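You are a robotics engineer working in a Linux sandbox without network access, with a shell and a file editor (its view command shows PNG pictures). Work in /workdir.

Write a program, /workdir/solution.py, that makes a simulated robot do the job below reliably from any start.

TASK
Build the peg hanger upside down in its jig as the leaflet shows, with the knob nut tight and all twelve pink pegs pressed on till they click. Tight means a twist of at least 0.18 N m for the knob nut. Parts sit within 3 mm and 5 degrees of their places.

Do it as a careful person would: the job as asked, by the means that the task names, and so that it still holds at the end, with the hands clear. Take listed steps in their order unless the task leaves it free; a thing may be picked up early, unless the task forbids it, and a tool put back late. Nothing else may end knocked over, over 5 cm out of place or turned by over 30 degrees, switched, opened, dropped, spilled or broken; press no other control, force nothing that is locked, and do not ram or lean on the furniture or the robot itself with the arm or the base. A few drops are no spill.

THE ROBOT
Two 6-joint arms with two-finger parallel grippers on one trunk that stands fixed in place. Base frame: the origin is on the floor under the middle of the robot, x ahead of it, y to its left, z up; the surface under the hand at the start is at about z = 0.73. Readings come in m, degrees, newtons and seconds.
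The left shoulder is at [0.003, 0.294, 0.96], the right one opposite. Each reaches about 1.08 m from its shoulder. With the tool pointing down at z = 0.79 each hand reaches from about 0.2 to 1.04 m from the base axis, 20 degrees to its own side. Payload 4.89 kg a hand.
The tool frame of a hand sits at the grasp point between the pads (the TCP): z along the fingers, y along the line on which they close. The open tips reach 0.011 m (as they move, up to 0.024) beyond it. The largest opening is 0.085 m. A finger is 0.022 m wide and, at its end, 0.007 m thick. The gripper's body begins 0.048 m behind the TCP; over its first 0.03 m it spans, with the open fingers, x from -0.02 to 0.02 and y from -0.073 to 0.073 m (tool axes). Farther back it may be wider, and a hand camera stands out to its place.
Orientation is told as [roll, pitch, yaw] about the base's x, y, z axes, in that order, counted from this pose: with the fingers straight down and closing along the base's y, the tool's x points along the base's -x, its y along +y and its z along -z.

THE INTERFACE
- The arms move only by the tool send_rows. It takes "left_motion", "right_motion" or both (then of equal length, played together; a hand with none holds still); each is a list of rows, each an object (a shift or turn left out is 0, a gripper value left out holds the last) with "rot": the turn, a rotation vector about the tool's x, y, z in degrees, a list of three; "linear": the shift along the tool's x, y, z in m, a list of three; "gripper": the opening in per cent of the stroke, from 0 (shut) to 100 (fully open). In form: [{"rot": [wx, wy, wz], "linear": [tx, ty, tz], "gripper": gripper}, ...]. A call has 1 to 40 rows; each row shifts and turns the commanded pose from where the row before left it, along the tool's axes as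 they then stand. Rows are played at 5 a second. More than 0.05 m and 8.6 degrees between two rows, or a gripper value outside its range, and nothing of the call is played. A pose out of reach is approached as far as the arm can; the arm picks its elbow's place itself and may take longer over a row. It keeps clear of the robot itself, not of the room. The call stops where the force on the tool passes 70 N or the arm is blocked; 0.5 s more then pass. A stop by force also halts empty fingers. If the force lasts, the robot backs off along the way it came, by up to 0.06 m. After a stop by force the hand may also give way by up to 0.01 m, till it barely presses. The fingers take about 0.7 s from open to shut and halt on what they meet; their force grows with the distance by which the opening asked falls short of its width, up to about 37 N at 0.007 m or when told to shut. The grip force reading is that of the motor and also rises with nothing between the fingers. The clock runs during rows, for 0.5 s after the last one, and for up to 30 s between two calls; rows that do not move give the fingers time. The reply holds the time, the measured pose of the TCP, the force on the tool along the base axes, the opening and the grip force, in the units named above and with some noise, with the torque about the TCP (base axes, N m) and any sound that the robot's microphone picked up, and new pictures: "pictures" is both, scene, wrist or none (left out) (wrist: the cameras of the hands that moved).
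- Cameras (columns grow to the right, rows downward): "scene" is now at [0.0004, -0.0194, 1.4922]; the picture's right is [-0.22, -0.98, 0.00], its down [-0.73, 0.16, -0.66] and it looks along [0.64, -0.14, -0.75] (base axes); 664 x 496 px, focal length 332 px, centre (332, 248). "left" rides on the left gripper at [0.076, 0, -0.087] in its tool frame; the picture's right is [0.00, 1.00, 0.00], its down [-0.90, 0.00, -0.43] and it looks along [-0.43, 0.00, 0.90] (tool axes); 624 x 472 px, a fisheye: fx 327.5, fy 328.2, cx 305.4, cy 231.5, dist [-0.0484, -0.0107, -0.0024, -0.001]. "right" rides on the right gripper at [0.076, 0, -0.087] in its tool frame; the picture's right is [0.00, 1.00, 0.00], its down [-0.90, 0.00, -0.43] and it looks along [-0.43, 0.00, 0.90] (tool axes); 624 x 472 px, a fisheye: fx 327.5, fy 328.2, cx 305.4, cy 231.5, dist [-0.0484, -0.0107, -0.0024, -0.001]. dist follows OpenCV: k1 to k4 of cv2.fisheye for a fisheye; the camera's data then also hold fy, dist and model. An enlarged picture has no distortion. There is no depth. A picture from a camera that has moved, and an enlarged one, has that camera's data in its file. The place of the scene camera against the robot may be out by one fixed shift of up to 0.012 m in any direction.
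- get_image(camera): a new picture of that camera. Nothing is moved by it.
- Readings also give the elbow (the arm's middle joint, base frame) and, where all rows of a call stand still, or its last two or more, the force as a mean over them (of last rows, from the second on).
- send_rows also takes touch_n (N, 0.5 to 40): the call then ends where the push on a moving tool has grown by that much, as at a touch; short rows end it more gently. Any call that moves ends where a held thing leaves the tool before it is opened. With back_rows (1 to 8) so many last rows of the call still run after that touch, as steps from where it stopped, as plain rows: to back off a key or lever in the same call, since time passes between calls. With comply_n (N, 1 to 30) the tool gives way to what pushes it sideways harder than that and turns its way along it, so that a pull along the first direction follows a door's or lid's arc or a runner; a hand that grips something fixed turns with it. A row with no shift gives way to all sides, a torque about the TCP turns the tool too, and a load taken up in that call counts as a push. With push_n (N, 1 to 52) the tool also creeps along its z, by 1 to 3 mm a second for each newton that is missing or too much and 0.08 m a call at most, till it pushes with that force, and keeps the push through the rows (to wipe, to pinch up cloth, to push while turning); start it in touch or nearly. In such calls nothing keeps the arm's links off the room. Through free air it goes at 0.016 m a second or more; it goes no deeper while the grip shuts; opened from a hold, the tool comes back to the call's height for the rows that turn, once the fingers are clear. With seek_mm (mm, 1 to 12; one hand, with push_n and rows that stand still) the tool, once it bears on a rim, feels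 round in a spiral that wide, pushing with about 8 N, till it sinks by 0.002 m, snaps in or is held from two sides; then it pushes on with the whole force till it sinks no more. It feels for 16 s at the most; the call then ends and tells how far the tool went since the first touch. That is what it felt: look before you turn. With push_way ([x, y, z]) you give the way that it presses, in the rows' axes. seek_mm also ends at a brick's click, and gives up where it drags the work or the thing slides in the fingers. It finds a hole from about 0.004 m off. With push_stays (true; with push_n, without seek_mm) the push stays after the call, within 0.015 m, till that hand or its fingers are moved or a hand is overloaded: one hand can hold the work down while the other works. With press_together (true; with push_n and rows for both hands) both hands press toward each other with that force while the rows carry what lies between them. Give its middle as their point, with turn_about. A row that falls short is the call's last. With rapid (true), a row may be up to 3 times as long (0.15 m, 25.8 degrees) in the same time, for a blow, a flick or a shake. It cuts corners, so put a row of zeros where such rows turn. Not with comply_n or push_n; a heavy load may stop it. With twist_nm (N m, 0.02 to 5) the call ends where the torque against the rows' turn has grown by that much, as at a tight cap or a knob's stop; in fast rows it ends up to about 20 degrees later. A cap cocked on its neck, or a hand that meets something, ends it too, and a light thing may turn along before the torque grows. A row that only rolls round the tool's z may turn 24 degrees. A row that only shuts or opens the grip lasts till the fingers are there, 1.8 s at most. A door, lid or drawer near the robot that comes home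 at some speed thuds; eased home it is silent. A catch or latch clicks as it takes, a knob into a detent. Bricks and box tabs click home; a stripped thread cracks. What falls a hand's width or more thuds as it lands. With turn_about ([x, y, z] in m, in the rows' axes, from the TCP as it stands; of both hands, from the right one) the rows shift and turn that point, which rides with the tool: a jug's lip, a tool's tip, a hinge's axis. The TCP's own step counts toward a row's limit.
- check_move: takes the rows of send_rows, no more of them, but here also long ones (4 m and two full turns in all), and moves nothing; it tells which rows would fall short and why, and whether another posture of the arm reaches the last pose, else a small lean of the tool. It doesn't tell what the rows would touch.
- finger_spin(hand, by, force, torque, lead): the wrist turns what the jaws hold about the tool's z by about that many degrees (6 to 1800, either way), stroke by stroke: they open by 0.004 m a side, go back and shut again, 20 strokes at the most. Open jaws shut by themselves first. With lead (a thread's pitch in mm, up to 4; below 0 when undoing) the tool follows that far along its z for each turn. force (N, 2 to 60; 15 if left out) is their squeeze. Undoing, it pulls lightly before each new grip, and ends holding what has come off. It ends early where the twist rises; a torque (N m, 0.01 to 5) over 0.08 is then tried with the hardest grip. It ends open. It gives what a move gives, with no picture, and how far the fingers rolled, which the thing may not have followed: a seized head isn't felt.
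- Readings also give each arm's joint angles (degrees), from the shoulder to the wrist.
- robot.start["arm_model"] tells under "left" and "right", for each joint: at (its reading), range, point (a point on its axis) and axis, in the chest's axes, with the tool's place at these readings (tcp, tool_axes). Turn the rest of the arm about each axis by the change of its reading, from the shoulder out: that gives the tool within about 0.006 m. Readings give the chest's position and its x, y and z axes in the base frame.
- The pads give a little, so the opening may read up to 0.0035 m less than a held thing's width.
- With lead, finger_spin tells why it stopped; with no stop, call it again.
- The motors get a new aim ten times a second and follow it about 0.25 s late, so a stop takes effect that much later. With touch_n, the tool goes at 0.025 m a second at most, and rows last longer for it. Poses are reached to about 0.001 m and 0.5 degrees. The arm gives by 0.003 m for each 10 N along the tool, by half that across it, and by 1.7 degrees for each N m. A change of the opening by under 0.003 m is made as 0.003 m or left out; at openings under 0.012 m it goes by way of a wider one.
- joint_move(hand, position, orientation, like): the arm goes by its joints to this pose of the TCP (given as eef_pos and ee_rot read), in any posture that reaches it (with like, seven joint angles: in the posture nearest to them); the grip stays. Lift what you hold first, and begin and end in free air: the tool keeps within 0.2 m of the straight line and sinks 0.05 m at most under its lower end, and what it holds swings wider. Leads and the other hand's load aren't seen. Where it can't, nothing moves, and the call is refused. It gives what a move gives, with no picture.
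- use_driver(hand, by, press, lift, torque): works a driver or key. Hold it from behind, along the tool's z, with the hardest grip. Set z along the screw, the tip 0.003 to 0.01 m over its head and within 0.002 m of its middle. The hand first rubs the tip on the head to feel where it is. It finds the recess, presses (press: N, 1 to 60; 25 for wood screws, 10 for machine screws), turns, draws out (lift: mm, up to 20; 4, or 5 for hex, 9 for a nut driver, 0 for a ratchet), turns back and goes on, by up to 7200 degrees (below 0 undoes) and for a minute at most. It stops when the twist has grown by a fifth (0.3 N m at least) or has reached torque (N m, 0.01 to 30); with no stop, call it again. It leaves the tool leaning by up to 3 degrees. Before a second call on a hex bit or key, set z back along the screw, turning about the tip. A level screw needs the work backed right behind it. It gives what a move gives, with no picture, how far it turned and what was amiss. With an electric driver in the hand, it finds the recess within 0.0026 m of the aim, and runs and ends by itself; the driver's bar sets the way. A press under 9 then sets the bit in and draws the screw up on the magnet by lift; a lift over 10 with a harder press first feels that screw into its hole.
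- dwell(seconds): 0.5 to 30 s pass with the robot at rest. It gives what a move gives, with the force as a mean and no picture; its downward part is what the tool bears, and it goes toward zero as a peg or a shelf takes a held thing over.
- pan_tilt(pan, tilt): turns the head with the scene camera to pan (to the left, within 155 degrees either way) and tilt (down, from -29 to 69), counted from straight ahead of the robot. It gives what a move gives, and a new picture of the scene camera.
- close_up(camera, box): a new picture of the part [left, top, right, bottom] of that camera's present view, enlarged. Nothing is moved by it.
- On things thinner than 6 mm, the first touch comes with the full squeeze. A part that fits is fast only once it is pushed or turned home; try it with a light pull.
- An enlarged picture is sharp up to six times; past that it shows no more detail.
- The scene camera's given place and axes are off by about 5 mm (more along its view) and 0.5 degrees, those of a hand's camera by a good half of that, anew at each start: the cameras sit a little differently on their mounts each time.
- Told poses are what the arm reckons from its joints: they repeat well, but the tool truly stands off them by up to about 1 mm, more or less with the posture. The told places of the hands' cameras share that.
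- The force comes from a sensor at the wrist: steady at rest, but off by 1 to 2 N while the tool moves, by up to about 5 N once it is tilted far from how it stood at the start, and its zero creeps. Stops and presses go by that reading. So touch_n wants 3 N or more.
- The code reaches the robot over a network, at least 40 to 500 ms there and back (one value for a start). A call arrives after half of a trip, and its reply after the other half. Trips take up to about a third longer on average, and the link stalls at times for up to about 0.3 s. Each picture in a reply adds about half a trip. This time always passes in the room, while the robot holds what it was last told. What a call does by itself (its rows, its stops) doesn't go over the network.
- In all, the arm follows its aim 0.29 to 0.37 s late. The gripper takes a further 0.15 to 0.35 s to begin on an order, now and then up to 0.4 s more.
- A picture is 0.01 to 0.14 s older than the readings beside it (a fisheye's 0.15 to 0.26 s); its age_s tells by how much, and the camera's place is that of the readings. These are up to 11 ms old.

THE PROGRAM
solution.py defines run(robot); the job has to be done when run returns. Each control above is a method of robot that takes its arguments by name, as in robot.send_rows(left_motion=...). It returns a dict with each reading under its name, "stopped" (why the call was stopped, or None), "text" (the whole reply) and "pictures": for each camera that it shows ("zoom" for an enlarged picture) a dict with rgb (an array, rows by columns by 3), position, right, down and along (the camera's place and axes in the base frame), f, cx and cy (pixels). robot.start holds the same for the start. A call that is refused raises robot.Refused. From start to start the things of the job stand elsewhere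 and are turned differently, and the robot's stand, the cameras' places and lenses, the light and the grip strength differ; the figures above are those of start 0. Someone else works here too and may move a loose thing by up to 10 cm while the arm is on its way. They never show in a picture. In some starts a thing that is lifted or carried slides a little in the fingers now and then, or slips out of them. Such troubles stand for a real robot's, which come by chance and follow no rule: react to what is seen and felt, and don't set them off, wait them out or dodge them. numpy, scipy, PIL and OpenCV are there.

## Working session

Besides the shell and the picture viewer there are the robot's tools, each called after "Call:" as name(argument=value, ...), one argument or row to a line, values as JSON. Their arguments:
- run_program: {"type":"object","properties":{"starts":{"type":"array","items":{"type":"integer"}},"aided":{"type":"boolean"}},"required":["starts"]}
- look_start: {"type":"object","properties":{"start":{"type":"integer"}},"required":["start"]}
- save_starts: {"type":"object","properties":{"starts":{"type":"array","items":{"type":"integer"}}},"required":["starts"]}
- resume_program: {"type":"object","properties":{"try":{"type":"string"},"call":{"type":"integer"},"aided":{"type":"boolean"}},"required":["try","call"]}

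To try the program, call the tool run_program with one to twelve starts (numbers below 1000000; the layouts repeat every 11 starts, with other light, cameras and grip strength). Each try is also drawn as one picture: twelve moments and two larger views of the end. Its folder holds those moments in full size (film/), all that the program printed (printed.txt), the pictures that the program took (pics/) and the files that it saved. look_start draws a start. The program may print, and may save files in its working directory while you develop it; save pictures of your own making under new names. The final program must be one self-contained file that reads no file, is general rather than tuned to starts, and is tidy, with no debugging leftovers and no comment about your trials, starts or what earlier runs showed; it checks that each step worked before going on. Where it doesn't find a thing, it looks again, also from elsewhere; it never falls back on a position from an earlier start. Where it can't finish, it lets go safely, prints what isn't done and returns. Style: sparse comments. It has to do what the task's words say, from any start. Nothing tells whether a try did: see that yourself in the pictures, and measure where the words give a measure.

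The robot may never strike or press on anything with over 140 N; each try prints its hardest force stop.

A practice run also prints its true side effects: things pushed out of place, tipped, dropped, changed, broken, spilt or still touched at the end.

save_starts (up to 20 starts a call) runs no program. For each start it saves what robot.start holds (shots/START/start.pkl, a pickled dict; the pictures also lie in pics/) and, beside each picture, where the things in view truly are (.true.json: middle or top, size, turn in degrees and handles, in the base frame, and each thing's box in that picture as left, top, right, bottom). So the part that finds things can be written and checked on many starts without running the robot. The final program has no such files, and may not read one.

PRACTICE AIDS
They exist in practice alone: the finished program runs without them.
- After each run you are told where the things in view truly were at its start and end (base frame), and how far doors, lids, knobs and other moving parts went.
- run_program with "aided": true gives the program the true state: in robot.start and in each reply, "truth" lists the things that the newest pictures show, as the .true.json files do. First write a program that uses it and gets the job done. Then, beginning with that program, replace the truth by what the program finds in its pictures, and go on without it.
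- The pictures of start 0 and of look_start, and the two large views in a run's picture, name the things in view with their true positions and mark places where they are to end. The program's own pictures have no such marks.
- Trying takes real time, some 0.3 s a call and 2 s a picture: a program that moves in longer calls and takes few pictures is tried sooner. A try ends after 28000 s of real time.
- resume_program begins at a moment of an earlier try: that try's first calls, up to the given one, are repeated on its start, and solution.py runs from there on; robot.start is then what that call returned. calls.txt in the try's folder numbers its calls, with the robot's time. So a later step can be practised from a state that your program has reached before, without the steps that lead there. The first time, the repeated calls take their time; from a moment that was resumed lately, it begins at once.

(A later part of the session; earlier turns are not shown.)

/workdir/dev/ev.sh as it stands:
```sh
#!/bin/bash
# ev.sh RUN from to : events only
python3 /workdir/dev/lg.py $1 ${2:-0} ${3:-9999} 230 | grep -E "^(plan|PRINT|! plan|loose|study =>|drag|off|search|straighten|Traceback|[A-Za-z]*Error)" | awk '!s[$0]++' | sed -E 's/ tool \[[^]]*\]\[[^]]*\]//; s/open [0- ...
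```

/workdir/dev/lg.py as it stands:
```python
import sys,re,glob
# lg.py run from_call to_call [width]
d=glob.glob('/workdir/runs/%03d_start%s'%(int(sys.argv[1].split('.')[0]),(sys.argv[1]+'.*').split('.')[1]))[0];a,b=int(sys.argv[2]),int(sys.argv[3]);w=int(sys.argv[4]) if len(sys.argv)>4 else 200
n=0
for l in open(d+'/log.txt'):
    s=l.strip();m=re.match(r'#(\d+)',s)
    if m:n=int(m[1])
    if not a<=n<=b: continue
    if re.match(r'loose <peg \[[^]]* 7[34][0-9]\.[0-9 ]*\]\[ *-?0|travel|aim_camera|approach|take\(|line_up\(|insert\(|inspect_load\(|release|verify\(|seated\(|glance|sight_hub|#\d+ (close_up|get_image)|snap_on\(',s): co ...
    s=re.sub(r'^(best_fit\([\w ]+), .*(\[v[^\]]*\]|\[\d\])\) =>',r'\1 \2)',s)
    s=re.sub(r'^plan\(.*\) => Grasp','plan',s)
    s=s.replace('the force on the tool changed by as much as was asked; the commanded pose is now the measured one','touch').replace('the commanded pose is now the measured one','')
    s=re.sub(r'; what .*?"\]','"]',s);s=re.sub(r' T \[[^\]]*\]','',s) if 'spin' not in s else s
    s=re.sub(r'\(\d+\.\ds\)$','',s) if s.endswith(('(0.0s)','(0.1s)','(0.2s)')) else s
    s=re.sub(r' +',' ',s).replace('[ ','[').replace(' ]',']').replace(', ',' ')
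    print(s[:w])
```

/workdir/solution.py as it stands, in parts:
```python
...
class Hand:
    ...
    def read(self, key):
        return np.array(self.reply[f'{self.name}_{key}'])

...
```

```bash
cd /workdir; cat src/c_vision.py src/d_hand.py
```

```text
# Seeing

TINTS = {'blue': (-1, 0, 1), 'pink': (1, -2, 1), 'white': (0, 0, 1)}


class View:
    """A picture, the pose of its camera (x right, y down, z along) and the gripper that shows in it."""

    def __init__(self, picture, pose=None, blockers=()):
        self.rgb, self.blockers = picture['rgb'], list(blockers)
        self.size = np.array(self.rgb.shape[1::-1])
        self.focal = np.array([picture['f'], picture.get('fy', picture['f'])])
        self.centre = np.array([picture['cx'], picture['cy']]) - 0.5
        self.dist = picture.get('dist')
        if pose is None:
            pose = shift(picture['position'])
            axes = np.array([picture['right'], picture['down'], picture['along']]).T
            pose[:3, :3] = Rotation.from_matrix(axes).as_matrix()
        self.pose, self.eye = pose, pose[:3, 3]

    @cached_property
    def levels(self):
        return np.log(cv2.GaussianBlur(self.rgb.astype(np.float32), (0, 0), 0.8) + 12)

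    def bend(self, theta):
        return np.polyval([*self.dist[::-1], 1.0], theta ** 2)

    def project(self, points):
        c = (points - self.eye) @ self.pose[:3, :3]
        if self.dist is None:
            scale = 1 / np.maximum(c[..., 2], 1e-3)
        else:
            r = np.maximum(norm(c[..., :2]), 1e-9)
            theta = np.minimum(np.arctan2(r, c[..., 2]), 1.4)
            scale = theta * self.bend(theta) / r
        return c[..., :2] * scale[..., None] * self.focal + self.centre

    def on_level(self, pixels, z):
        xy = (pixels - self.centre) / self.focal
        if self.dist is not None:
            theta = r = np.maximum(norm(xy), 1e-9)
            for _ in range(10):
                theta = np.minimum(r / self.bend(theta), 1.4)
            xy = xy * (np.tan(theta) / r)[..., None]
        rays = np.c_[xy, np.ones(len(xy))] @ self.pose[:3, :3].T
        return self.eye + rays * (z - self.eye[2]) / np.minimum(rays[:, 2:], -1e-3)

    def sample(self, grid):
        """Logarithmic colours at a two-dimensional array of points."""
        return cv2.remap(self.levels, self.project(grid).astype(np.float32), None, cv2.INTER_LINEAR,
                         borderMode=cv2.BORDER_REPLICATE)

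    def tolerance(self, points):
        return 0.35 * MM + 0.7 * norm(points.mean(0) - self.eye) / self.focal[0]

    def frames(self, points):
        pixels = self.project(points)
        return (((pixels > 2) & (pixels < self.size - 3)).all(-1)
                & (angle_between(points - self.eye, self.pose[:3, 2]) < 57))

    def shows(self, points, things=()):
        return self.frames(points) & ~hidden(points, self.eye, [*self.blockers, *things])


def edges_in(view, shape, pose, things):
    points, normals, outline = shape.seen_edges(apply(inv(pose), view.eye))
    points, normals = apply(pose, points), normals @ pose[:3, :3].T
    keep = view.shows(points, things)
    return points[keep], normals[keep], outline[keep]


def edge_offsets(view, points, normals, reach, tint=None):
    """How far along each normal the picture has an edge (with a tint: where that ends), and how clear it is."""
    if not len(points):
        return np.zeros(0), np.zeros(0)
    pixel = norm(points.mean(0) - view.eye) / view.focal[0]
    reach = max(reach, 1.5 * pixel)
    steps, blur = np.linspace(-1.5, 1.5, 61), max(reach / 8, 0.5 * pixel)
    slope = ndimage.gaussian_filter1d(view.sample(points[:, None] + normals[:, None] * steps[:, None] * reach),
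                                      blur / reach * 20, axis=1, order=1, mode='nearest')
    response = norm(slope) if tint is None else np.maximum(-slope @ tint, 0)
    response *= 2.5 * np.hypot(blur, 1.2 * pixel) / reach * 20
    peaks = response * (response == ndimage.maximum_filter1d(response, 3, axis=1))
    best = np.clip((np.sqrt(peaks) * np.maximum(1 - 0.6 * steps ** 2, 0)).argmax(1), 1, 59)
    before, peak, after = (response[np.arange(len(best)), best + k] for k in (-1, 0, 1))
    fraction = np.clip((after - before) / (2 * (2 * peak - before - after) + 1e-9), -0.5, 0.5)
    return (steps[best] + fraction / 20) * reach, np.clip((peak - 0.06) / 0.3, 0, 1) * (best > 1)


def fit(shape, pose, views, slack, reach, things=(), axes=np.eye(4), pivot=None):
    """Moves a shape onto its edges in the views; slack is its play in mm and degrees on those axes."""
    basis = np.kron(np.eye(2), axes[:3, :3]) * np.r_[np.multiply(slack[:3], MM), np.radians(slack[3:])]
    total = np.zeros(6)
    stages = [(r * MM, TINTS[shape.colour]) for r in (20, 14, 10, 7, 7, 5, 4, 3, 2) if r * MM <= reach]
    for span, tint in stages + [(r * MM, None) for r in (1.5, 1.2, 0.8, 0.6)]:
        rows, offsets, weights = [], [], []
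        centre = apply(pose, shape.centre if pivot is None else pivot)
        for view in views:
            points, normals, outline = edges_in(view, shape, pose, things)
            if tint:
                points, normals = points[outline], normals[outline]
            offset, weight = edge_offsets(view, points, normals, span, tint)
            rows.append(np.c_[normals, np.cross(points - centre, normals)] @ basis)
            offsets.append(offset)
            weights.append(weight)
        rows, offsets, weights = np.vstack(rows), np.concatenate(offsets), np.concatenate(weights)
        step = np.zeros(6)
        for scale in span * np.array([1, 0.5, 0.3, 0.3]):
            trust = 0.2 * weights / (scale ** 2 + (offsets - rows @ step) ** 2)
            step = np.linalg.solve((rows.T * trust) @ rows + np.eye(6), (rows.T * trust) @ offsets - total)
        total, move = total + step, basis @ step
        pose = shift(centre + move[:3]) @ turn(np.degrees(move[3:])) @ shift(-centre) @ pose
    return pose


def edge_support(shape, pose, views, things=()):
    """The share of the shape's edges that the views bear out; the worst direction of edge counts most."""
    borne, expected = np.zeros(12), np.full(12, 1.0)
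    for view in views:
        points, normals, _ = edges_in(view, shape, pose, things)
        if len(points):
            tolerance = view.tolerance(points)
            offsets, weights = edge_offsets(view, points, normals, 1.5 * tolerance)
            support = np.sqrt(weights) * np.exp(-0.5 * (offsets / tolerance) ** 2)
            directions = np.radians(bearing((normals @ view.pose[:3, :2]).T))
            shares = np.cos(directions - np.arange(12)[:, None] * np.pi / 12) ** 2
            order = np.argsort(shares @ support / (shares.sum(1) + 1))
            borne, expected = borne + shares[order] @ support, expected + shares[order].sum(1)
    return float(np.sqrt(borne[0] / expected[0] * borne.sum() / expected.sum()))


def agreement(shape, pose, views, things=()):
    """From 0 to 1: how well the views show the shape at that pose, by its edges and its colour."""
    coloured = [0.0] * 2
    for view in views:
        points, normals, outline = edges_in(view, shape, pose, things)
        if outline.any():
            across = np.array([[-1], [1]]) * (1.5 * MM + view.tolerance(points))
            tints = view.sample(points[outline, None] + normals[outline, None] * across) @ TINTS[shape.colour]
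            coloured.extend(np.clip((tints[:, 0] - tints[:, 1]) / 0.3, -1, 1))
    return float(np.sqrt(edge_support(shape, pose, views, things) * max(np.mean(coloured), 0)))


def best_fit(shape, guesses, views, slack, reach, things=(), judge=agreement, **options):
    poses = [fit(shape, guess, views, slack, reach, things, **options) for guess in guesses]
    return max(((judge(shape, pose, views, things), pose) for pose in poses), key=lambda pair: pair[0])


def grid(xs, ys, z):
    return np.stack([*np.meshgrid(xs, ys, indexing='ij'), np.full((len(xs), len(ys)), z)], -1)


def peaks(score, size, least):
    found = np.argwhere((score == ndimage.maximum_filter(score, size)) & (score > least))
    return sorted(map(tuple, found), key=lambda cell: -score[cell])


def jig_places(view, level):
    """Places of a pale hub in a round wooden board, the likeliest first."""
    cell = 3 * MM
    points = grid(np.arange(0.1, 1.1, cell), np.arange(-0.8, 0.8, cell), level)
    levels = view.sample(points)
    radius = norm(grid(np.arange(-60, 61), np.arange(-60, 61), 0)) * cell

    def band(image, inner, outer):
        ring = (radius >= inner) & (radius < outer)
        return cv2.filter2D(image, -1, ring / ring.sum())

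    pale, warm = levels[..., 2], levels[..., 0] - levels[..., 2]
    board = band(pale, 0.06, 0.14)
    mottle = np.sqrt(np.abs(band(pale ** 2, 0.06, 0.14) - board ** 2))
    score = np.minimum(band(pale, 0, 0.04) - board, 4 * (band(warm, 0.06, 0.15) - band(warm, 0.16, 0.18))) - mottle
    whole = ndimage.minimum_filter(view.frames(points), 61, mode='constant')
    return [points[at] for at in peaks(score * whole, 41, 0.1)[:3]]


def bench_end(view, bench):
    """How far to the right of the jig the bench top ends; infinite where no end is in view."""
    ys = np.arange(0.38, 0.75, 2 * MM)
    points = apply(bench, grid(np.arange(-0.15, 0.25, 5 * MM), -ys, 0))
    slope = ndimage.gaussian_filter1d(view.sample(points), 3, axis=1, order=1) * view.frames(points)[..., None]
    step = 7.5 * norm(np.median(slope, 0))
    return ys[step.argmax()] if step.max() > 0.2 else np.inf


def leaflet_place(view, bench):
    """The pose behind the jig at which the leaflet's outline best parts pale from dark."""
    spokes = LEAFLET.edges[0][::40] - LEAFLET.centre
    poses = [bench @ upright((x, y, 0), yaw) for x, y, yaw
             in product(np.arange(0.1, 0.4, 0.015), np.arange(-0.3, 0.3, 0.015), range(-32, 33, 4))]
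    inside, outside = (view.sample(np.array([apply(pose, LEAFLET.centre + scale * spokes) for pose in poses]))
                       for scale in (0.92, 1.08))
    return poses[np.clip(inside - outside, -0.6, 0.6)[..., 2].mean(1).argmax()]


def solve_mount(mount, hub, sightings):
    """The camera's mount and the hub's pose from pairs of a tool pose and the hub in the camera's frame."""
    def unpack(x):
        return mount @ shift(x[:3] * MM) @ turn(x[3:6]), hub @ upright((x[6] * MM, x[7] * MM, 0), x[8])

    def errors(x):
        camera, place = unpack(x)
        return np.ravel([(unit(apply(inv(tool @ camera) @ place, HUB.corners)) - unit(apply(seen, HUB.corners)))
                         * norm(seen[:3, 3]) / MM for tool, seen in sightings])

    result = least_squares(errors, np.zeros(9), loss='soft_l1', f_scale=0.3)
    return *unpack(result.x), np.sqrt(np.mean(result.fun ** 2)) * MM


def colour_mask(view, colour):
    tint = view.levels @ np.float32(TINTS[colour])
    if colour == 'white':
        return tint > np.median(tint[:len(tint) * 2 // 3]) + 0.55
    return tint > {'blue': 0.15, 'pink': 0.4}[colour]


def silhouettes(view, things):
    mask = np.zeros(view.rgb.shape[:2], np.uint8)
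    for thing in things:
        for solid in thing.shape.solids:
            corners = apply(thing.pose, solid.corners)
            if view.frames(corners).any():
                cv2.fillConvexPoly(mask, cv2.convexHull(view.project(corners).round().astype(np.int32)), 1)
    return cv2.dilate(mask, np.ones((5, 5), np.uint8)) > 0


def blobs(view, colour, known):
    """The pixels of each patch of that colour which the known things do not account for."""
    labels, _ = ndimage.label(colour_mask(view, colour))
    labels[silhouettes(view, known)] = 0
    sizes = np.bincount(labels.ravel())
    return [np.argwhere(labels == k)[:, ::-1] for k in np.flatnonzero(sizes > 60) if k]


def standing_pegs(views, feet, things):
    """Those of a grid of foot points over which a peg's height is pink in every view."""
    score, count = np.ones(feet.shape[:2]), 0
    for view in views:
        pink = np.mean([view.sample(feet + z * MM * Z) @ TINTS['pink'] > 0.3 for z in range(14, 63, 8)], 0)
        shown = view.shows(feet.reshape(-1, 3) + 0.02 * Z, things).reshape(pink.shape)
        score, count = np.where(shown, np.minimum(score, pink), score), count + shown
    score = ndimage.gaussian_filter(score ** 3 * (count > 1), 2)
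    return [feet[at] for at in peaks(score, 11, 0.25)]


def laid(kind, rest, place, yaw):
    """The pose of a part that lies on one of its sides, its length along the yaw, its middle over the place."""
    pose = rest @ shift(-kind.centre)
    corners = apply(pose, kind.corners)
    length, width, _ = np.ptp(corners, axis=0)
    return upright(place, yaw + 90 * (width > length)) @ raised(pose, -corners[:, 2].min())


def ways_to_lie(kind, place, yaw):
    yaws = {0: [0], 60: [0, 30, 90, 120, 180, 270]}.get(kind.period, [0, 180])
    return [laid(kind, rest, place, yaw + extra) for rest in kind.rests for extra in yaws]


# Moving

CAMERA_MOUNT = shift(0.076, 0, -0.087) @ turn(Y, -25.5) @ turn(Z, 90)
UPPER_ARM, FOREARM, WRIST_OFFSET, WRIST_LINK, TOOL_LENGTH = 0.425, 0.392, 0.134, 0.1, 0.242
LIMB_ROOM = 0.072


class Hand:
    def __init__(self, robot, name):
        self.robot, self.name, self.reply = robot, name, robot.start
        self.side = 1 if name == 'left' else -1
        self.base = np.add(robot.start['chest position'], robot.start['arm_model'][name]['point'][0])
        self.lens = robot.start['pictures'][name]
        self.mount, self.offset = CAMERA_MOUNT, np.zeros(3)
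        self.load, self.load_width, self.sounds, self.failures = None, 0.0, '', []
        self.settle()

    def settle(self):
        self.aim, self.landings = self.pose, 1

    def read(self, key):
        return np.array(self.reply[f'{self.name}_{key}'])

    @property
    def width(self):
        return float(self.read('width'))

    @property
    def pose(self):
        T = shift(self.read('eef_pos') + self.offset)
        T[:3, :3] = Rotation.from_euler('xyz', self.read('ee_rot'), degrees=True).as_matrix()
        return T @ DOWN

    @property
    def body(self):
        return Thing(gripper(self.width), self.pose)

    def posture(self, T):
        """The arm's pan, the wrist's roll, the places of the wrist's joints, and whether the arm can do that."""
        z = T[:3, 2]
        wrist = T[:3, 3] - TOOL_LENGTH * z - self.base
        pan = np.arctan2(wrist[1], wrist[0]) + self.side * np.arcsin(min(1, WRIST_OFFSET / norm(wrist[:2])))
        across = np.array([-np.sin(pan), np.cos(pan), 0])
        link = unit(np.cross(z, across))
        middle = wrist - WRIST_LINK * link
        end = middle + self.side * WRIST_OFFSET * across
        roll = np.degrees(np.arctan2(link @ T[:3, 1], -link @ T[:3, 0]))
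        able = 0.17 < norm(end) < 0.8 and end[0] > 0.1 and abs(roll) < 170 and abs(z @ across) < 0.88
        return np.degrees(pan), roll, self.base + [wrist, middle, end], able

    def limbs(self, T):
        """Points along the middle of the hand and of the arm's links; None where the arm cannot do that."""
        pan, _, joints, able = self.posture(T)
        if able:
            reach, across = joints[-1] - self.base, heading(pan + 90)
            lift = np.arccos((UPPER_ARM ** 2 - FOREARM ** 2 + reach @ reach) / (2 * UPPER_ARM * norm(reach)))
            elbow = self.base + UPPER_ARM * apply(turn(-across, np.degrees(lift)), unit(reach))
            chain = np.vstack([apply(T, [self.mount[:3, 3], -0.08 * Z]), joints, elbow,
                               [elbow, self.base] - self.side * WRIST_OFFSET * across])
            return np.vstack(np.linspace(chain[:-1], chain[1:], 7, axis=1))

    def failed_at(self, T):
        return sum(alike(T, failure, 0.03, 25) for failure in self.failures) > 1

    def path(self, start, target, step=0.04):
        (lean0, yaw0), (lean1, yaw1) = lean_and_yaw(start), lean_and_yaw(target)
        (pan0, roll0, *_), (pan1, roll1, *_) = self.posture(start), self.posture(target)
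        within_range = (pan1 - pan0) - (roll1 - roll0)
        yaw = within_range + wrap(yaw1 - yaw0 - within_range)
        way = target[:3, 3] - start[:3, 3]
        count = max(1, int(np.ceil(max(norm(way) / step, (abs(yaw) + norm(lean1 - lean0)) / 8.3))))
        return [tool_pose(start[:3, 3] + s * way, yaw0 + s * yaw, lean0 + s * (lean1 - lean0))
                for s in np.arange(1, count + 1) / count]

    def route(self, corners, step):
        return [pose for start, target in zip(corners, corners[1:]) for pose in self.path(start, target, step)]

    def call(self, control, **arguments):
        try:
            self.reply = control(**arguments)
        except self.robot.Refused as refusal:
            raise Setback(f'a move was refused: {refusal}') from refusal
        self.sounds += str(self.reply.get('heard', ''))

    def send(self, rows, **options):
        self.call(self.robot.send_rows, **{self.name + '_motion': rows}, **options)
        halted = bool(self.reply['stopped']) or 'out of reach' in self.reply['text']
        if halted or 'push_n' in options:
            self.settle()
        if self.load and ('left the tool' in self.reply['text'] or self.width < 0.5 * self.load_width):
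            kind, self.load = self.load.shape, None
            raise Setback(f'the {kind.name} slipped out of the fingers')
        return not halted

    def follow(self, poses, opening=None, **options):
        """True at the last pose, False at a touch or press that was asked for."""
        while poses:
            batch, poses = poses[:40], poses[40:]
            steps = [inv(a) @ b for a, b in zip([self.aim] + batch, batch)]
            rows = [{'linear': step[:3, 3].tolist(), 'rot': rotvec(step).tolist()} for step in steps]
            if opening is not None:
                rows[0]['gripper'] = 100 * opening / 0.085
            self.aim = batch[-1]
            if not self.send(rows, **options):
                if not options:
                    raise Setback(f'the {self.name} hand did not get through')
                return False
        if not options and norm(self.read('contact_force')) < 4:
            # After a stop the commanded pose is known only roughly; the landings scatter about it.
            error = inv(self.aim) @ self.pose
            self.aim = self.aim @ shift(error[:3, 3] / self.landings) @ turn(rotvec(error) / self.landings)
            self.landings = min(self.landings + 1, 6)
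        return True

    def move(self, *targets, step=0.04, rest=0, **options):
        return self.follow(self.route([self.aim, *targets, *targets[-1:] * rest], step), **options)

    def press(self, force, poses=None, **options):
        self.follow(poses or [self.aim] * 12, push_n=force, push_way=(-Z @ self.aim[:3, :3]).tolist(), **options)

    def heard_snap(self):
        return 'snap' in self.sounds or 'click' in self.sounds

    def spin(self, **options):
        self.call(self.robot.finger_spin, hand=self.name, **options)
        self.settle()
        return abs(float(self.reply['fingers rolled']))

    def grip(self, opening):
        self.load = None
        self.send([{'gripper': 100 * min(opening / 0.085, 1)}])

    def look(self):
        picture = self.robot.get_image(camera=self.name)['pictures'][self.name]
        return View(picture, self.pose @ self.mount, [self.body])

    def zoom(self, points, margin=8 * MM):
        return close_up(self.robot, self.name, View(self.lens, self.pose @ self.mount, [self.body]), points, margin)


def close_up(robot, camera, wide, points, margin):
    pixels = wide.project(points[:, None] + margin * np.vstack([np.eye(3), -np.eye(3)])).reshape(-1, 2)
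    low = np.clip(pixels.min(0), 0, wide.size - 21)
    high = np.clip(pixels.max(0), low + 20, wide.size - 1)
    picture = robot.close_up(camera=camera, box=[int(v) for v in (*low, *high)])['pictures']['zoom']
    return View(picture, wide.pose, wide.blockers)
```

```bash
cd /workdir; for s in 3 5; do echo "== $s"; dev/ev.sh 25.$s | tail -25; done
```

```text
== 3
PRINT Trying again: the arm is not where it was.
loose <arm [397.6 141.6 730.2][-0.4 0.1 -11.8]>
plan(left <arm [397.6 141.6 730.2][-0.4 0.1 -11.8]> lean 0 aside [0. 0. 22.] -> seat [446.5 -97.5 810.][0. 0. 150.]) 
plan(left <arm [398.3 141.9 729.9][-0.4 0.1 -12.]> lean 0 aside [0. 0. 22.] -> seat [520.1 -54.9 810.][0. 0. 90.]) 
off [-0.5 -0.2 0.3][0.3 0.7 -0.1] TRUE err [0.4 0.6 0.2] tilt 0/0.8
plan(left <arm [567.8 222.7 729.8][0.1 0.3 24.]> lean 0 aside [0. 0. 22.] -> seat [446.5 -97.5 810.][0. 0. 150.]) 
plan(left <arm [568.4 222.5 729.9][0.1 0.6 23.9]> lean 0 aside [0. 0. 22.] -> seat [446.5 -97.5 810.][0. 0. 150.]) 
off [-0.8 0.2 -0.5][-0.5 0.5 0.3] TRUE err [-0. -0.1 -0.6] tilt 0/0.7
off [0.5 0.3 1.1][1.5 2.4 -0.3] TRUE err [0.4 1.1 1.1] tilt 0/2.8
off [0.7 -0.5 -1.3][1. -0.2 -0.1] TRUE err [0.7 1.7 -1.3] tilt 0/1.0
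off [-0.3 -0.4 -0.5][1.4 0.1 0.2] TRUE err [0. 0.9 -0.5] tilt 0/1.4
off [-1. 0.1 -1.2][1.6 -0. 0.2] TRUE err [0.4 1.1 -1.3] tilt 0/1.6
off [-0.1 0.3 -0.1][-0.4 0.1 0.1] TRUE err [-0.5 0.1 -0.1] tilt 0/0.4
off [0.1 -0.3 0.2][0.3 -0.6 -0.3] TRUE err [-0.4 0.3 0.2] tilt 0/0.7
plan(right <cover [402.6 -303.5 731.6][-0.8 -0.5 179.8]> lean 1 aside [-14.6 -20.3 22.] -> seat [520.1 -139.9 822.][0. 0. -180.]) (0.3s)
plan(right <cover [402.3 -302.9 730.4][-0.4 0.1 -174.4]> lean 0 aside [-14.6 -20.3 22.] -> seat [520.1 -139.9 822.][0. 0. -150.]) 
PRINT Trying again: INJECTED drop of cover at [432. -261. 895.].
loose <cover [364.3 -379.9 747.5][-177.9 -2.8 -138.3]>
study => 0.9767 (1.0s)
! plan Setback('no way was found to take the cover')
PRINT Trying again: no way was found to take the cover.
loose <cover [364.4 -380.5 746.8][179.8 0.2 -138.6]>
study => 0.959 (1.0s)
PRINT Not finished: dev: no way was found to take the cover. Left to do: fit 1 x cover fit 1 x knob nut fit 12 x peg tighten the knob nut.
PRINT end cpu 86
== 5
off [-0.1 -0.1 0.2][0.4 0.4 -0.2] TRUE err [0.2 0.1 0.3] tilt 0/0.5
plan(left <arm [569.1 202.7 731.1][0.4 -0. -8.5]> lean 0 aside [0. 0. 22.] -> seat [520.6 -55.2 810.1][0. 0. 90.]) 
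plan(left <arm [569.4 202.4 730.8][0.4 0.3 -8.6]> lean 0 aside [0. 0. 22.] -> seat [447. -97.7 810.1][0. 0. 150.]) 
off [-0.1 0.1 -0.5][-0.4 0.1 -0.2] TRUE err [1. 0.1 -0.5] tilt 0/0.4
plan(left <arm [399.1 7. 731.2][0.2 -0.2 14.1]> lean 20 aside [0. 0. 22.] -> seat [520.6 -55.2 810.1][0. 0. 90.]) 
plan(left <arm [399. 6.4 730.6][0.2 0.2 13.8]> lean 20 aside [0. 0. 22.] -> seat [520.6 -55.2 810.1][0. 0. 90.]) 
off [-1.6 0.1 0.2][0.3 0.3 0.1] TRUE err [0.6 -0.8 0.2] tilt 0/0.4
off [0.3 -0.7 -1.][1.8 0.6 -0.2] TRUE err [1. -0.4 -1.] tilt 0/1.9
off [-1.4 0.1 -1.4][1.7 -0. 0.1] TRUE err [0.8 -0.6 -1.4] tilt 0/1.7
off [-0.2 0.4 -1.3][-1. -0.5 -0.3] TRUE err [0.9 -0.3 -1.3] tilt 0/1.1
off [0.2 0.2 -0.2][-0.6 0.1 -0.3] TRUE err [0.9 -1. -0.1] tilt 0/0.6
off [1.4 0.8 -1.7][1.2 -0.7 0.6] TRUE err [1.1 -1.5 -1.6] tilt 0/1.4
off [0.8 -1. 0.2][-1.8 1.6 0.4] TRUE err [1.6 -0.9 0.3] tilt 0/2.4
plan(right <cover [387.6 -360.1 731.2][0.7 -0.2 93.1]> lean 0 aside [0. 0. 22.] -> seat [520.5 -140.2 822.1][0. 0. 150.]) 
plan(right <cover [386.6 -360.3 730.1][-0. 0. 93.7]> lean 0 aside [0. 0. 22.] -> seat [520.5 -140.2 822.1][0. 0. 120.]) 
PRINT Trying again: INJECTED drop of cover at [463. -234. 897.].
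loose <cover [376.4 -402.2 747.1][-179.4 1.6 108.6]>
loose <knob nut [401.2 -460.7 729.7][0. 0. -81.9]>
study => 0.9837 (1.0s)
! plan Setback('no way was found to take the cover')
PRINT Trying again: no way was found to take the cover.
loose <cover [376.3 -403. 746.7][179.9 -0.1 50.4]>
study => 0.9803 (1.1s)
PRINT Not finished: dev: no way was found to take the cover. Left to do: fit 1 x cover fit 1 x knob nut fit 12 x peg tighten the knob nut.
PRINT end cpu 105
```

```bash
cd /workdir; cat dev/lib.py dev/pl.py dev/x_drop.py dev/z_dev.py dev/ev.sh dev/rs.sh
```

```text
import glob,pickle,sys,time,json,os
from PIL import Image
for f in sorted(glob.glob('/workdir/src/[a-y]_*.py')): exec(compile(open(f).read(),f,'exec'))
np.set_printoptions(precision=2,suppress=True,linewidth=200)
M0={}
for h,t,w in(('right',[0.033,0.383,1.045],[-0.269,0.33,-0.119]),('left',[3.709,-1.661,1.397],[0.062,0.299,-0.496])):
    M0[h]=shift(np.array([76,0,-87])*MM+np.array(t)*MM)@turn(w)@turn(Y,-25.5)@turn(Z,90)
def old(name,hand,opening):
    d=pickle.load(open('/workdir/runs/'+name+'.pkl','rb'));d['rgb']=np.array(Image.open('/workdir/runs/'+name+'.png'))
    tool=d['pose']@inv(M0[hand]);v=View(d,d['pose'],[Thing(gripper(opening),tool)]);v.tool=tool;return v
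def draw(v,items,things=(),text='',img=None,k=1):
    img=cv2.resize(v.rgb,None,fx=k,fy=k,interpolation=cv2.INTER_CUBIC) if img is None else img
    for shape,pose in items:
        p,n,o=edges_in(v,shape,pose,things)
        for q,oo in zip((v.project(p)+.5)*k-.5,o): cv2.circle(img,tuple(int(round(c*16)) for c in q),14,(0,255,0) if oo else (255,255,0),-1,cv2.LINE_AA,4)
    if text: cv2.putText(img,text,(4,18),0,.6,(255,255,255),2)
    return img
def sheet(imgs,cols=3,scale=1.0,out='/workdir/v/m.png'):
    imgs=[cv2.resize(i,None,fx=scale,fy=scale,interpolation=cv2.INTER_AREA) for i in imgs]
    h=max(i.shape[0] for i in imgs);w=max(i.shape[1] for i in imgs)
    W=np.zeros((h*((len(imgs)+cols-1)//cols),w*cols,3),np.uint8)
    for k,i in enumerate(imgs): W[k//cols*h:k//cols*h+i.shape[0],k%cols*w:k%cols*w+i.shape[1]]=i
    Image.fromarray(W).save(out)
def show(T): return '%s %s'%(T[:3,3]*1000,Rotation.from_matrix(T[:3,:3]).as_euler('xyz',degrees=True))
_SHAPES={k:v for k,v in globals().items() if isinstance(v,Shape)}
class _U(pickle.Unpickler):
    def persistent_load(s,k): return np.zeros(k,np.uint8) if isinstance(k,tuple) else None if k=='robot' else globals()[k.replace('class ','')]
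def rundir(r): r=str(r);return glob.glob('/workdir/runs/%03d_start%s'%(int(r.split('.')[0]),(r+'.*').split('.')[1]))[0]
def view(r,n):
    d=_U(open(rundir(r)+'/v%03d.pkl'%n,'rb')).load();p=dict(d['picture'],rgb=np.array(Image.open(rundir(r)+'/v%03d.png'%n)))
    v=View(p,d['pose'],[Thing(gripper(d['width']),d['tool'])] if d['tool'] is not None else []);v.tool=d['tool'];v.truth=d['truth'];v.id=n;return v
def job(r,n):
    f=[f for f in sorted(glob.glob(rundir(r)+'/job*.pkl'),key=lambda f:int(f.split('job')[-1][:-4])) if int(f.split('job')[-1][:-4])<=n][-1];return _U(open(f,'rb')).load()
def crop(v,items,H=700,m=25,things=(),text=''):
    px=np.vstack([v.project(apply(P,s.corners)) for s,P in items]);lo=np.maximum(px.min(0).astype(int)-m,0);hi=px.max(0).astype(int)+m
    k=min(H/max(hi-lo),6);im=draw(v,items,things,k=k)[int(lo[1]*k):int(hi[1]*k),int(lo[0]*k):int(hi[0]*k)].copy()
    if text: cv2.putText(im,text,(4,18),0,.6,(255,255,255),2)
    return im
def pose(p,e):
    P=shift(np.array(p)*MM);P[:3,:3]=Rotation.from_euler('xyz',e,degrees=True).as_matrix();return P
def oldjob(r,n):
    J=job(r,n)
    if not hasattr(J,'bounds'):
        s=int(rundir(r).split('start')[1]);d=pickle.load(open(f'/workdir/shots/{s}/start.pkl','rb'));v=View(d['pictures']['scene']);j=jig_places(v,0.81)[0]
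        _,L=best_fit(LEAFLET,[leaflet_place(v,shift(j-0.08*Z))],[v],(15,15,.1,.01,.3,20),14*MM,[Thing(DISC,shift(j))],pivot=0*Z)
        J.leaflet=upright(L[:3,3]-j,bearing(L[:,0]));J.lay_out(J.hub.pose);J.front=J.hub.pose[0,3]-0.2
    return J
def gs(g): return '%s w%.0f lean %.0f at %s aside %s -> %s %s'%(g.hand.name,g.width*1000,lean_of(g.pose),apply(inv(g.part.pose),apply(g.pose,tip_reach(g.width)*Z))*1000,(g.exit[1]-g.pose)[:3,3]*1000,'seat' if g.seat else 'spot',show(g.target))
KEEP_OUT=NEIGHBOUR
Hand.failures=[]
import warnings;warnings.simplefilter('ignore')
exec(open('/workdir/dev/lib.py').read())
def solve(J,p,seats,verbose=False):
    J.loose.append(p);out=[];t=time.time()
    for _ in range(5):
        try: g=J.plan([p],seats)
        except Setback as e: out.append('NO WAY');break
        out.append('%s%.0f/%.0f%s'%(g.hand.name[0],lean_of(g.pose),lean_of(g.target@inv(g.held)),'seat' if g.seat else 'drag' if not g.width else 't%.0f'%tilt(g.target)))
        if verbose: print(gs(g))
        if g.seat: break
        p.pose=g.target
        if p.shape is ARM and 30<tilt(p.pose)<50: p.pose=upright((*p.centre[:2],J.frame[2,3]),bearing(p.pose[:,0]))
    J.loose.remove(p);return ' '.join(out)+' %.0fs'%(time.time()-t)
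_follow = Hand.follow
_seize = Job.seize
_D = dict(rng=None, rows=None, p=dict(arm=0.3, cover=0.5, peg=0.3), last=False, most=16)
def _seize2(self, grasp):
    _seize(self, grasp)
    if _D['rng'] is None: _D['rng'] = np.random.default_rng(int(abs(self.left.lens['f']) * 1000) + _D.get('seed', 0))
    doomed = grasp.seat is not None and not _D['last'] and _D['rng'].random() < _D['p'].get(grasp.part.shape.name, 0.6)
    _D['rows'] = int(_D['rng'].integers(_D.get('least', 1), _D['most'])) if doomed else None
    if grasp.seat is not None: _D['last'] = doomed
def _follow2(self, poses, opening=None, **options):
    if options: _D['rows'] = None
    if self.load and _D['rows'] is not None:
        if _D['rows'] >= len(poses): _D['rows'] -= len(poses)
        else:
            k, _D['rows'] = _D['rows'], None
            batch = poses[:k + 2]
            steps = [inv(a) @ b for a, b in zip([self.aim] + batch, batch)]
            rows = [{'linear': step[:3, 3].tolist(), 'rot': rotvec(step).tolist()} for step in steps]
            rows[k]['gripper'] = 100 * (self.width + 0.012) / 0.085
            kind, self.load, self.aim = self.load.shape, None, batch[-1]
            self.send(rows); self.grip(0)
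            raise Setback(f'INJECTED drop of {kind.name} at {np.round(self.pose[:3, 3] * 1000)}')
    return _follow(self, poses, opening, **options)
Job.seize, Hand.follow = _seize2, _follow2
_choose = Job.choose; _NW = [0]
def _choose2(self, seats):
    try: g = _choose(self, seats)
    except Setback as e:
        _NW[0] += 'no way' in str(e)
        if _NW[0] > 1: raise Stuck('dev: ' + str(e))
        raise
    _NW[0] = 0
    return g
Job.choose = _choose2


# ---- development only ----
import pickle, time, io, traceback, functools, builtins
np.set_printoptions(precision=2, suppress=True, linewidth=200); import warnings; warnings.simplefilter("ignore")
_LOG = open('log.txt', 'w', buffering=1)
_S = dict(n=0, depth=0, t=0.0, views=0, robot=None, truth=None)
_STD = ('time', 'left_eef', 'left_ee_rot', 'left_contact', 'left_torque', 'left_width', 'left_gripper', 'left_joint', 'left_elbow', 'right_eef', 'right_ee_rot', 'right_contact', 'right_torque', 'right_width', 'right_gripper', 'right_joint', 'right_elbow', 'chest', 'head pan', 'left joints allow', 'right joints allow', 'left_mean', 'right_mean', 'stops so far')
def _log(*a): builtins.print('  ' * _S['depth'] + ' '.join(str(x) for x in a), file=_LOG)
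def print(*a):
    builtins.print('[%d %.0fs]' % (_S['n'], _S['t']), *a); _log('PRINT', *a)
def _show(T): return '%s%s' % (np.round(T[:3, 3] * 1000, 1), np.round(Rotation.from_matrix(T[:3, :3]).as_euler('xyz', degrees=True), 1))
def _fmt(x):
    if isinstance(x, np.ndarray):
        return _show(x) if x.shape == (4, 4) else str(np.round(x * 1000, 1)) if x.shape == (3,) else 'arr%s' % (x.shape,)
    if isinstance(x, Hand): return x.name
    if isinstance(x, Shape): return getattr(x, 'name', 'shape')
    if isinstance(x, Thing): return '<%s %s>' % (_fmt(x.shape), _show(x.pose))
    if isinstance(x, View): return 'v%d' % getattr(x, 'id', -1)
    if isinstance(x, Grasp): return 'Grasp(%s %s tool %s lean %.0f open %s aside %s -> %s %s)' % (x.hand.name, _fmt(x.part), _show(x.pose @ DOWN), lean_of(x.pose), x.opening, _fmt((x.exit[-1] - x.pose)[:3, 3]) if x.exit else None, 'seat' if x.seat else 'spot', _fmt(x.target))
    if isinstance(x, (list, tuple)): return '[%s]' % ', '.join(_fmt(y) for y in x) if len(x) <= 3 else '[%d]' % len(x)
    if isinstance(x, float): return '%.4g' % x
    return str(x)
class _Logged:
    def __init__(s, robot): s.r = robot; s.start = robot.start; s.Refused = robot.Refused
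    def __getattr__(s, name):
        def f(**k):
            r = getattr(s.r, name)(**k); _S['n'] += 1
            if r.get('truth') and r.get('pictures'): _S['truth'] = r['truth']
            if 'left_eef_pos' in r:
                _S['t'] = r['time']
                h = k.get('hand', 'left' if 'left_motion' in k else 'right')
                _log('#%d' % _S['n'], h[0], len(k.get(h + '_motion', [])) or name, {a: (np.round(b, 2).tolist() if a == 'push_way' else b) for a, b in k.items() if 'motion' not in a} or '', 't', r['time'], r[h + '_eef_pos'], r[h + '_ee_rot'], 'F', r.get(h + '_mean force', r[h + '_contact_force']), 'T', r[h + '_torque'], 'w', r[h + '_width'], r[h + '_gripper_force'], 'STOP' if r['stopped'] else '', [l for l in r['text'].split('\n') if not l.startswith(_STD)] or '', {a: r[a] for a in r if a in ('heard', 'fingers rolled')} or '')
            else: _log('#%d' % _S['n'], name, k if name != 'check_move' else r['text'])
            return r
        return f
_SHAPES = {k: v for k, v in globals().items() if isinstance(v, Shape)}
class _P(pickle.Pickler):
    def persistent_id(s, o):
        if isinstance(o, _Logged): return 'robot'
        if isinstance(o, np.ndarray) and o.dtype == np.uint8 and o.ndim == 3: return o.shape
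        if isinstance(o, Shape):
            for k, v in _SHAPES.items():
                if v is o: return k
        if isinstance(o, type) and globals().get(o.__name__) is o and o.__module__ == Shape.__module__: return 'class ' + o.__name__
class _U(pickle.Unpickler):
    def persistent_load(s, k): return np.zeros(k, np.uint8) if isinstance(k, tuple) else _S['robot'] if k == 'robot' else globals()[k.replace('class ', '')]
def _dump(o, name):
    with open(name, 'wb') as f: _P(f).dump(o)
_vinit = View.__init__
def _view(s, picture, pose=None, blockers=()):
    _vinit(s, picture, pose, blockers)
    job = _S.get('job')
    if pose is not None and job and any(picture is h.lens for h in job.hands): return
    s.id = _S['n']
    d = {k: v for k, v in picture.items() if k != 'rgb'}
    cv2.imwrite('v%03d.png' % s.id, picture['rgb'][..., ::-1], [cv2.IMWRITE_PNG_COMPRESSION, 1])
    hands = [h for h in (job.hands if job else []) if blockers and np.allclose(h.pose, blockers[0].pose)]
    _dump(dict(picture=d, pose=s.pose, tool=hands[0].pose if hands else None, width=hands[0].width if hands else None, truth=_S['truth']), 'v%03d.pkl' % s.id)
View.__init__ = _view
def _true(kind, pose):
    c = apply(pose, kind.centre)
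    near = [t for t in _S['truth'] or [] if kind.name in t['name'] and norm(c - t['centre']) < 0.02]
    return ''.join(' TRUE err %s tilt %s/%.1f' % (np.round((c - t['centre']) * 1000, 1), t['tilt'], tilt(pose)) for t in near)
def _trace(owner, name, quiet=False):
    f = owner[name] if isinstance(owner, dict) else getattr(owner, name)
    @functools.wraps(f)
    def g(*a, **k):
        shown = a if isinstance(owner, dict) else a[1:]
        head = '%s(%s)' % (name, ', '.join(_fmt(x) for x in shown[:3]))
        if name in _CHECKPOINTS: _dump(a[0], 'job%03d.pkl' % _S['n'])
        if not quiet: _log(head)
        if name == 'inspect_load': before = a[1].load.pose
        _S['depth'] += 1; t0 = time.process_time()
        try: r = f(*a, **k)
        except Exception as e:
            _S['depth'] -= 1; _log('!', name, repr(e)); raise
        _S['depth'] -= 1
        if quiet or r is not None: _log(head if quiet else name, '=>', _fmt(r), '(%.1fs)' % (time.process_time() - t0))
        if name in ('survey', 'prepare'):
            for p in a[0].loose: _log('   loose', _fmt(p))
        if name == 'inspect_load': _log('   load', _fmt(a[1].load), 'moved', _show(inv(before) @ a[1].load.pose), _true(a[1].load.shape, a[1].pose @ a[1].load.pose))
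        if name == 'examine' and r is not None: _log('   off', _show(inv(a[2].target) @ r), _true(a[2].shape, r))
        return r
    if isinstance(owner, dict): owner[name] = g
    else: setattr(owner, name, g)
_CHECKPOINTS = ('fit_part', 'tighten', 'recover', 'audit', 'finish')
_SKIP = 'confirm crowded note_failure parking things lay_out screens from_hub hands_for reaches clear level_of within_reach missing grasps find_exit placings moves seat_targets spot_targets build likeliest admit circle find_way witnesses stock hemmed_in touches drags on_bench'.split()
for _c in (Bench, Job):
    for _n, _f in list(vars(_c).items()):
        if callable(_f) and not _n.startswith('_') and _n not in _SKIP: _trace(_c, _n, _n in ('plan',))
for _n in ('best_fit', 'solve_mount', 'bench_end'): _trace(globals(), _n, True)
_jinit = Bench.__init__
def _job(s, robot): _jinit(s, robot); _S['job'] = s
Bench.__init__ = _job
_run = run
def run(robot):
    _S['robot'] = _Logged(robot)
    try: _main(_S['robot'])
    except Exception: traceback.print_exc(file=_LOG); builtins.print(traceback.format_exc())
    print('end, cpu %.0f' % time.process_time())
def _resume(path, n):
    job = _S['job'] = _U(open(path, 'rb')).load(); _S['n'] = n
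    return job
def _main(robot): _run(robot)
def _go_on(path, n, recover=False, upto=9):
    job = _resume('/workdir/runs/%s/job%03d.pkl' % (path, n), n); S = job.seats
    try:
        for k, (seats, earlier) in enumerate(((S[:6], ()), (S[6:7], ()), (S[7:8], ()), (S[8:14], ()), (S[14:], S[8:14]))):
            if k > upto: break
            if k == 3 and not job.tight:
                S[7].offset = shift(0, 0, 0.029); persist(job.tighten, S[7])
            if all(s.filled for s in seats): continue
            if recover: job.recover(seats); recover = False
            job.fill(seats, earlier)
    except (Stuck, Setback) as e: print('NOT FINISHED', e)
    job.stand_clear()
def _limit(n):
    f = Job.fit_part; count = [0]
    def g(self, seats):
        count[0] += 1
        if count[0] > n: raise Stuck('dev limit')
        return f(self, seats)
    Job.fit_part = g
Hand.failures = []
#!/bin/bash
# ev.sh RUN from to : events only
python3 /workdir/dev/lg.py $1 ${2:-0} ${3:-9999} 230 | grep -E "^(plan|PRINT|! plan|loose|study =>|drag|off|search|straighten|Traceback|[A-Za-z]*Error)" | awk '!s[$0]++' | sed -E 's/ tool \[[^]]*\]\[[^]]*\]//; s/open [0-9.]+ //' | cut -c1-${4:-170}
#!/bin/bash
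# rs.sh RUN CALL "args" "python for _D"
cd /workdir; (cat dev/x_drop.py; echo "${4:-_D['last'] = True; _D['p'] = {k: 0 for k in ('arm', 'cover', 'peg', 'knob nut')\}}"; echo "def _main(robot): _go_on('$1', $2, $3)") > /tmp/x.py; dev/build.sh /tmp/x.py
```

```bash
cd /workdir; cat src/[a-f]_*.py > solution.py; python3 -c "import ast;ast.parse(open('solution.py').read())"; cp -r src /tmp/src_025; nproc
```

```text
2
```

Call:
run_program(
  starts=[42,43,44],
)

```text
start 42: the program ran to its end; ended at 923 s after 378 calls; force stops 0; side effects: none; picture: runs/026_start42/film.png
truly, at the start (base frame, m): hanger arm middle [0.411, 0.06, 0.739], turned -9.0 degrees; hanger arm middle [0.404, 0.135, 0.739], turned 21.0 degrees; hanger arm middle [0.537, 0.234, 0.739], turned 6.0 degrees; hanger arm middle [0.581, 0.065, 0.739], turned 5.0 degrees; hanger arm middle [0.611, 0.117, 0.739], turned 7.0 degrees; hanger arm middle [0.641, 0.169, 0.739], turned -5.0 degrees; hub cover middle [0.412, -0.319, 0.738], turned -92.0 degrees; knob nut middle [0.43, -0.425, 0.738], turned -67.0 degrees; hanger peg middle [0.5, -0.343, 0.771], turned -90.0 degrees; hanger peg middle [0.5, -0.389, 0.771], turned -90.0 degrees; hanger peg middle [0.5, -0.435, 0.771], turned -90.0 degrees; hanger peg middle [0.5, -0.481, 0.771], turned -90.0 degrees; hanger peg middle [0.57, -0.343, 0.771], turned -90.0 degrees; hanger peg middle [0.57, -0.389, 0.771], turned -90.0 degrees; hanger peg middle [0.57, -0.435, 0.771], turned -90.0 degrees; hanger peg middle [0.57, -0.481, 0.771], turned -90.0 degrees
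truly, at the end (base frame, m): hanger arm middle [0.594, -0.183, 0.819], turned -29.0 degrees; hanger arm middle [0.594, -0.098, 0.819], turned 31.0 degrees; hanger arm middle [0.447, -0.097, 0.819], turned 150.0 degrees; hanger arm middle [0.521, -0.055, 0.819], turned 91.0 degrees; hanger arm middle [0.52, -0.225, 0.819], turned -90.0 degrees; hanger arm middle [0.447, -0.183, 0.819], turned -150.0 degrees; hub cover middle [0.521, -0.14, 0.83], turned -83.0 degrees; knob nut middle [0.52, -0.14, 0.847], turned -57.0 degrees; hanger peg middle [0.521, -0.052, 0.853], turned -89.0 degrees; hanger peg middle [0.597, -0.096, 0.853], turned 30.0 degrees; hanger peg middle [0.52, -0.002, 0.853], turned -90.0 degrees; hanger peg middle [0.641, -0.209, 0.853], turned -30.0 degrees; hanger peg middle [0.444, -0.096, 0.853], turned -29.0 degrees; hanger peg middle [0.597, -0.184, 0.853], turned -30.0 degrees; hanger peg middle [0.401, -0.071, 0.853], turned -30.0 degrees; hanger peg middle [0.401, -0.209, 0.853], turned 30.0 degrees
Trying again: the arm was not gripped.
The hanger is built.

start 43: the program ran to its end; ended at 904 s after 376 calls; force stops 0; side effects: none; picture: runs/026_start43/film.png
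truly, at the start (base frame, m): hanger arm middle [0.417, 0.035, 0.739], turned -11.0 degrees; hanger arm middle [0.401, 0.113, 0.739], turned 20.0 degrees; hanger arm middle [0.419, 0.213, 0.739], turned -3.0 degrees; hanger arm middle [0.663, 0.037, 0.739], turned -21.0 degrees; hanger arm middle [0.632, 0.129, 0.739], turned 22.0 degrees; hanger arm middle [0.588, 0.218, 0.739], turned 29.0 degrees; hub cover middle [0.384, -0.388, 0.738], turned -79.0 degrees; knob nut middle [0.442, -0.495, 0.738], turned -62.0 degrees; hanger peg middle [0.5, -0.343, 0.771], turned -90.0 degrees; hanger peg middle [0.5, -0.389, 0.771], turned -90.0 degrees; hanger peg middle [0.5, -0.435, 0.771], turned -90.0 degrees; hanger peg middle [0.5, -0.481, 0.771], turned -90.0 degrees; hanger peg middle [0.57, -0.343, 0.771], turned -90.0 degrees; hanger peg middle [0.57, -0.389, 0.771], turned -90.0 degrees; hanger peg middle [0.57, -0.435, 0.771], turned -90.0 degrees; hanger peg middle [0.57, -0.481, 0.771], turned -90.0 degrees
truly, at the end (base frame, m): hanger arm middle [0.52, -0.055, 0.819], turned 91.0 degrees; hanger arm middle [0.594, -0.183, 0.819], turned -30.0 degrees; hanger arm middle [0.594, -0.097, 0.819], turned 30.0 degrees; hanger arm middle [0.52, -0.225, 0.819], turned -90.0 degrees; hanger arm middle [0.447, -0.183, 0.819], turned -149.0 degrees; hanger arm middle [0.447, -0.098, 0.819], turned 150.0 degrees; hub cover middle [0.521, -0.14, 0.83], turned -39.0 degrees; knob nut middle [0.52, -0.14, 0.847], turned -27.0 degrees; hanger peg middle [0.52, -0.052, 0.853], turned -89.0 degrees; hanger peg middle [0.597, -0.096, 0.853], turned 30.0 degrees; hanger peg middle [0.52, -0.002, 0.853], turned -89.0 degrees; hanger peg middle [0.64, -0.209, 0.853],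 turned -30.0 degrees; hanger peg middle [0.445, -0.096, 0.853], turned -29.0 degrees; hanger peg middle [0.597, -0.184, 0.853], turned -30.0 degrees; hanger peg middle [0.401, -0.071, 0.853], turned -30.0 degrees; hanger peg middle [0.401, -0.21, 0.853], turned 30.0 degrees
Trying again: the arm was not gripped.
The hanger is built.

start 44: the program ran to its end; ended at 993 s after 420 calls; force stops 0; side effects: none; picture: runs/026_start44/film.png
truly, at the start (base frame, m): hanger arm middle [0.394, 0.041, 0.739], turned -21.0 degrees; hanger arm middle [0.423, 0.141, 0.739], turned -8.0 degrees; hanger arm middle [0.435, 0.232, 0.739], turned 15.0 degrees; hanger arm middle [0.573, 0.032, 0.739], turned 8.0 degrees; hanger arm middle [0.686, 0.133, 0.739], turned 23.0 degrees; hanger arm middle [0.641, 0.224, 0.739], turned 19.0 degrees; hub cover middle [0.371, -0.33, 0.738], turned -73.0 degrees; knob nut middle [0.374, -0.518, 0.738], turned -118.0 degrees; hanger peg middle [0.5, -0.343, 0.771], turned -90.0 degrees; hanger peg middle [0.5, -0.389, 0.771], turned -90.0 degrees; hanger peg middle [0.5, -0.435, 0.771], turned -90.0 degrees; hanger peg middle [0.5, -0.481, 0.771], turned -90.0 degrees; hanger peg middle [0.57, -0.343, 0.771], turned -90.0 degrees; hanger peg middle [0.57, -0.389, 0.771], turned -90.0 degrees; hanger peg middle [0.57, -0.435, 0.771], turned -90.0 degrees; hanger peg middle [0.57, -0.481, 0.771], turned -90.0 degrees
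truly, at the end (base frame, m): hanger arm middle [0.594, -0.182, 0.819], turned -29.0 degrees; hanger arm middle [0.52, -0.225, 0.819], turned -89.0 degrees; hanger arm middle [0.594, -0.098, 0.819], turned 30.0 degrees; hanger arm middle [0.52, -0.055, 0.819], turned 90.0 degrees; hanger arm middle [0.447, -0.183, 0.819], turned -150.0 degrees; hanger arm middle [0.447, -0.097, 0.819], turned 150.0 degrees; hub cover middle [0.52, -0.14, 0.83], turned -68.0 degrees; knob nut middle [0.52, -0.14, 0.847], turned -86.0 degrees; hanger peg middle [0.52, -0.052, 0.853], turned -90.0 degrees; hanger peg middle [0.597, -0.096, 0.853], turned 30.0 degrees; hanger peg middle [0.52, -0.002, 0.853], turned -90.0 degrees; hanger peg middle [0.64, -0.208, 0.853], turned -30.0 degrees; hanger peg middle [0.444, -0.096, 0.853], turned -29.0 degrees; hanger peg middle [0.596, -0.184, 0.853], turned -30.0 degrees; hanger peg middle [0.4, -0.071, 0.853], turned -30.0 degrees; hanger peg middle [0.401, -0.209, 0.853], turned 30.0 degrees
Trying again: the peg slipped out of the fingers.
The hanger is built.
```

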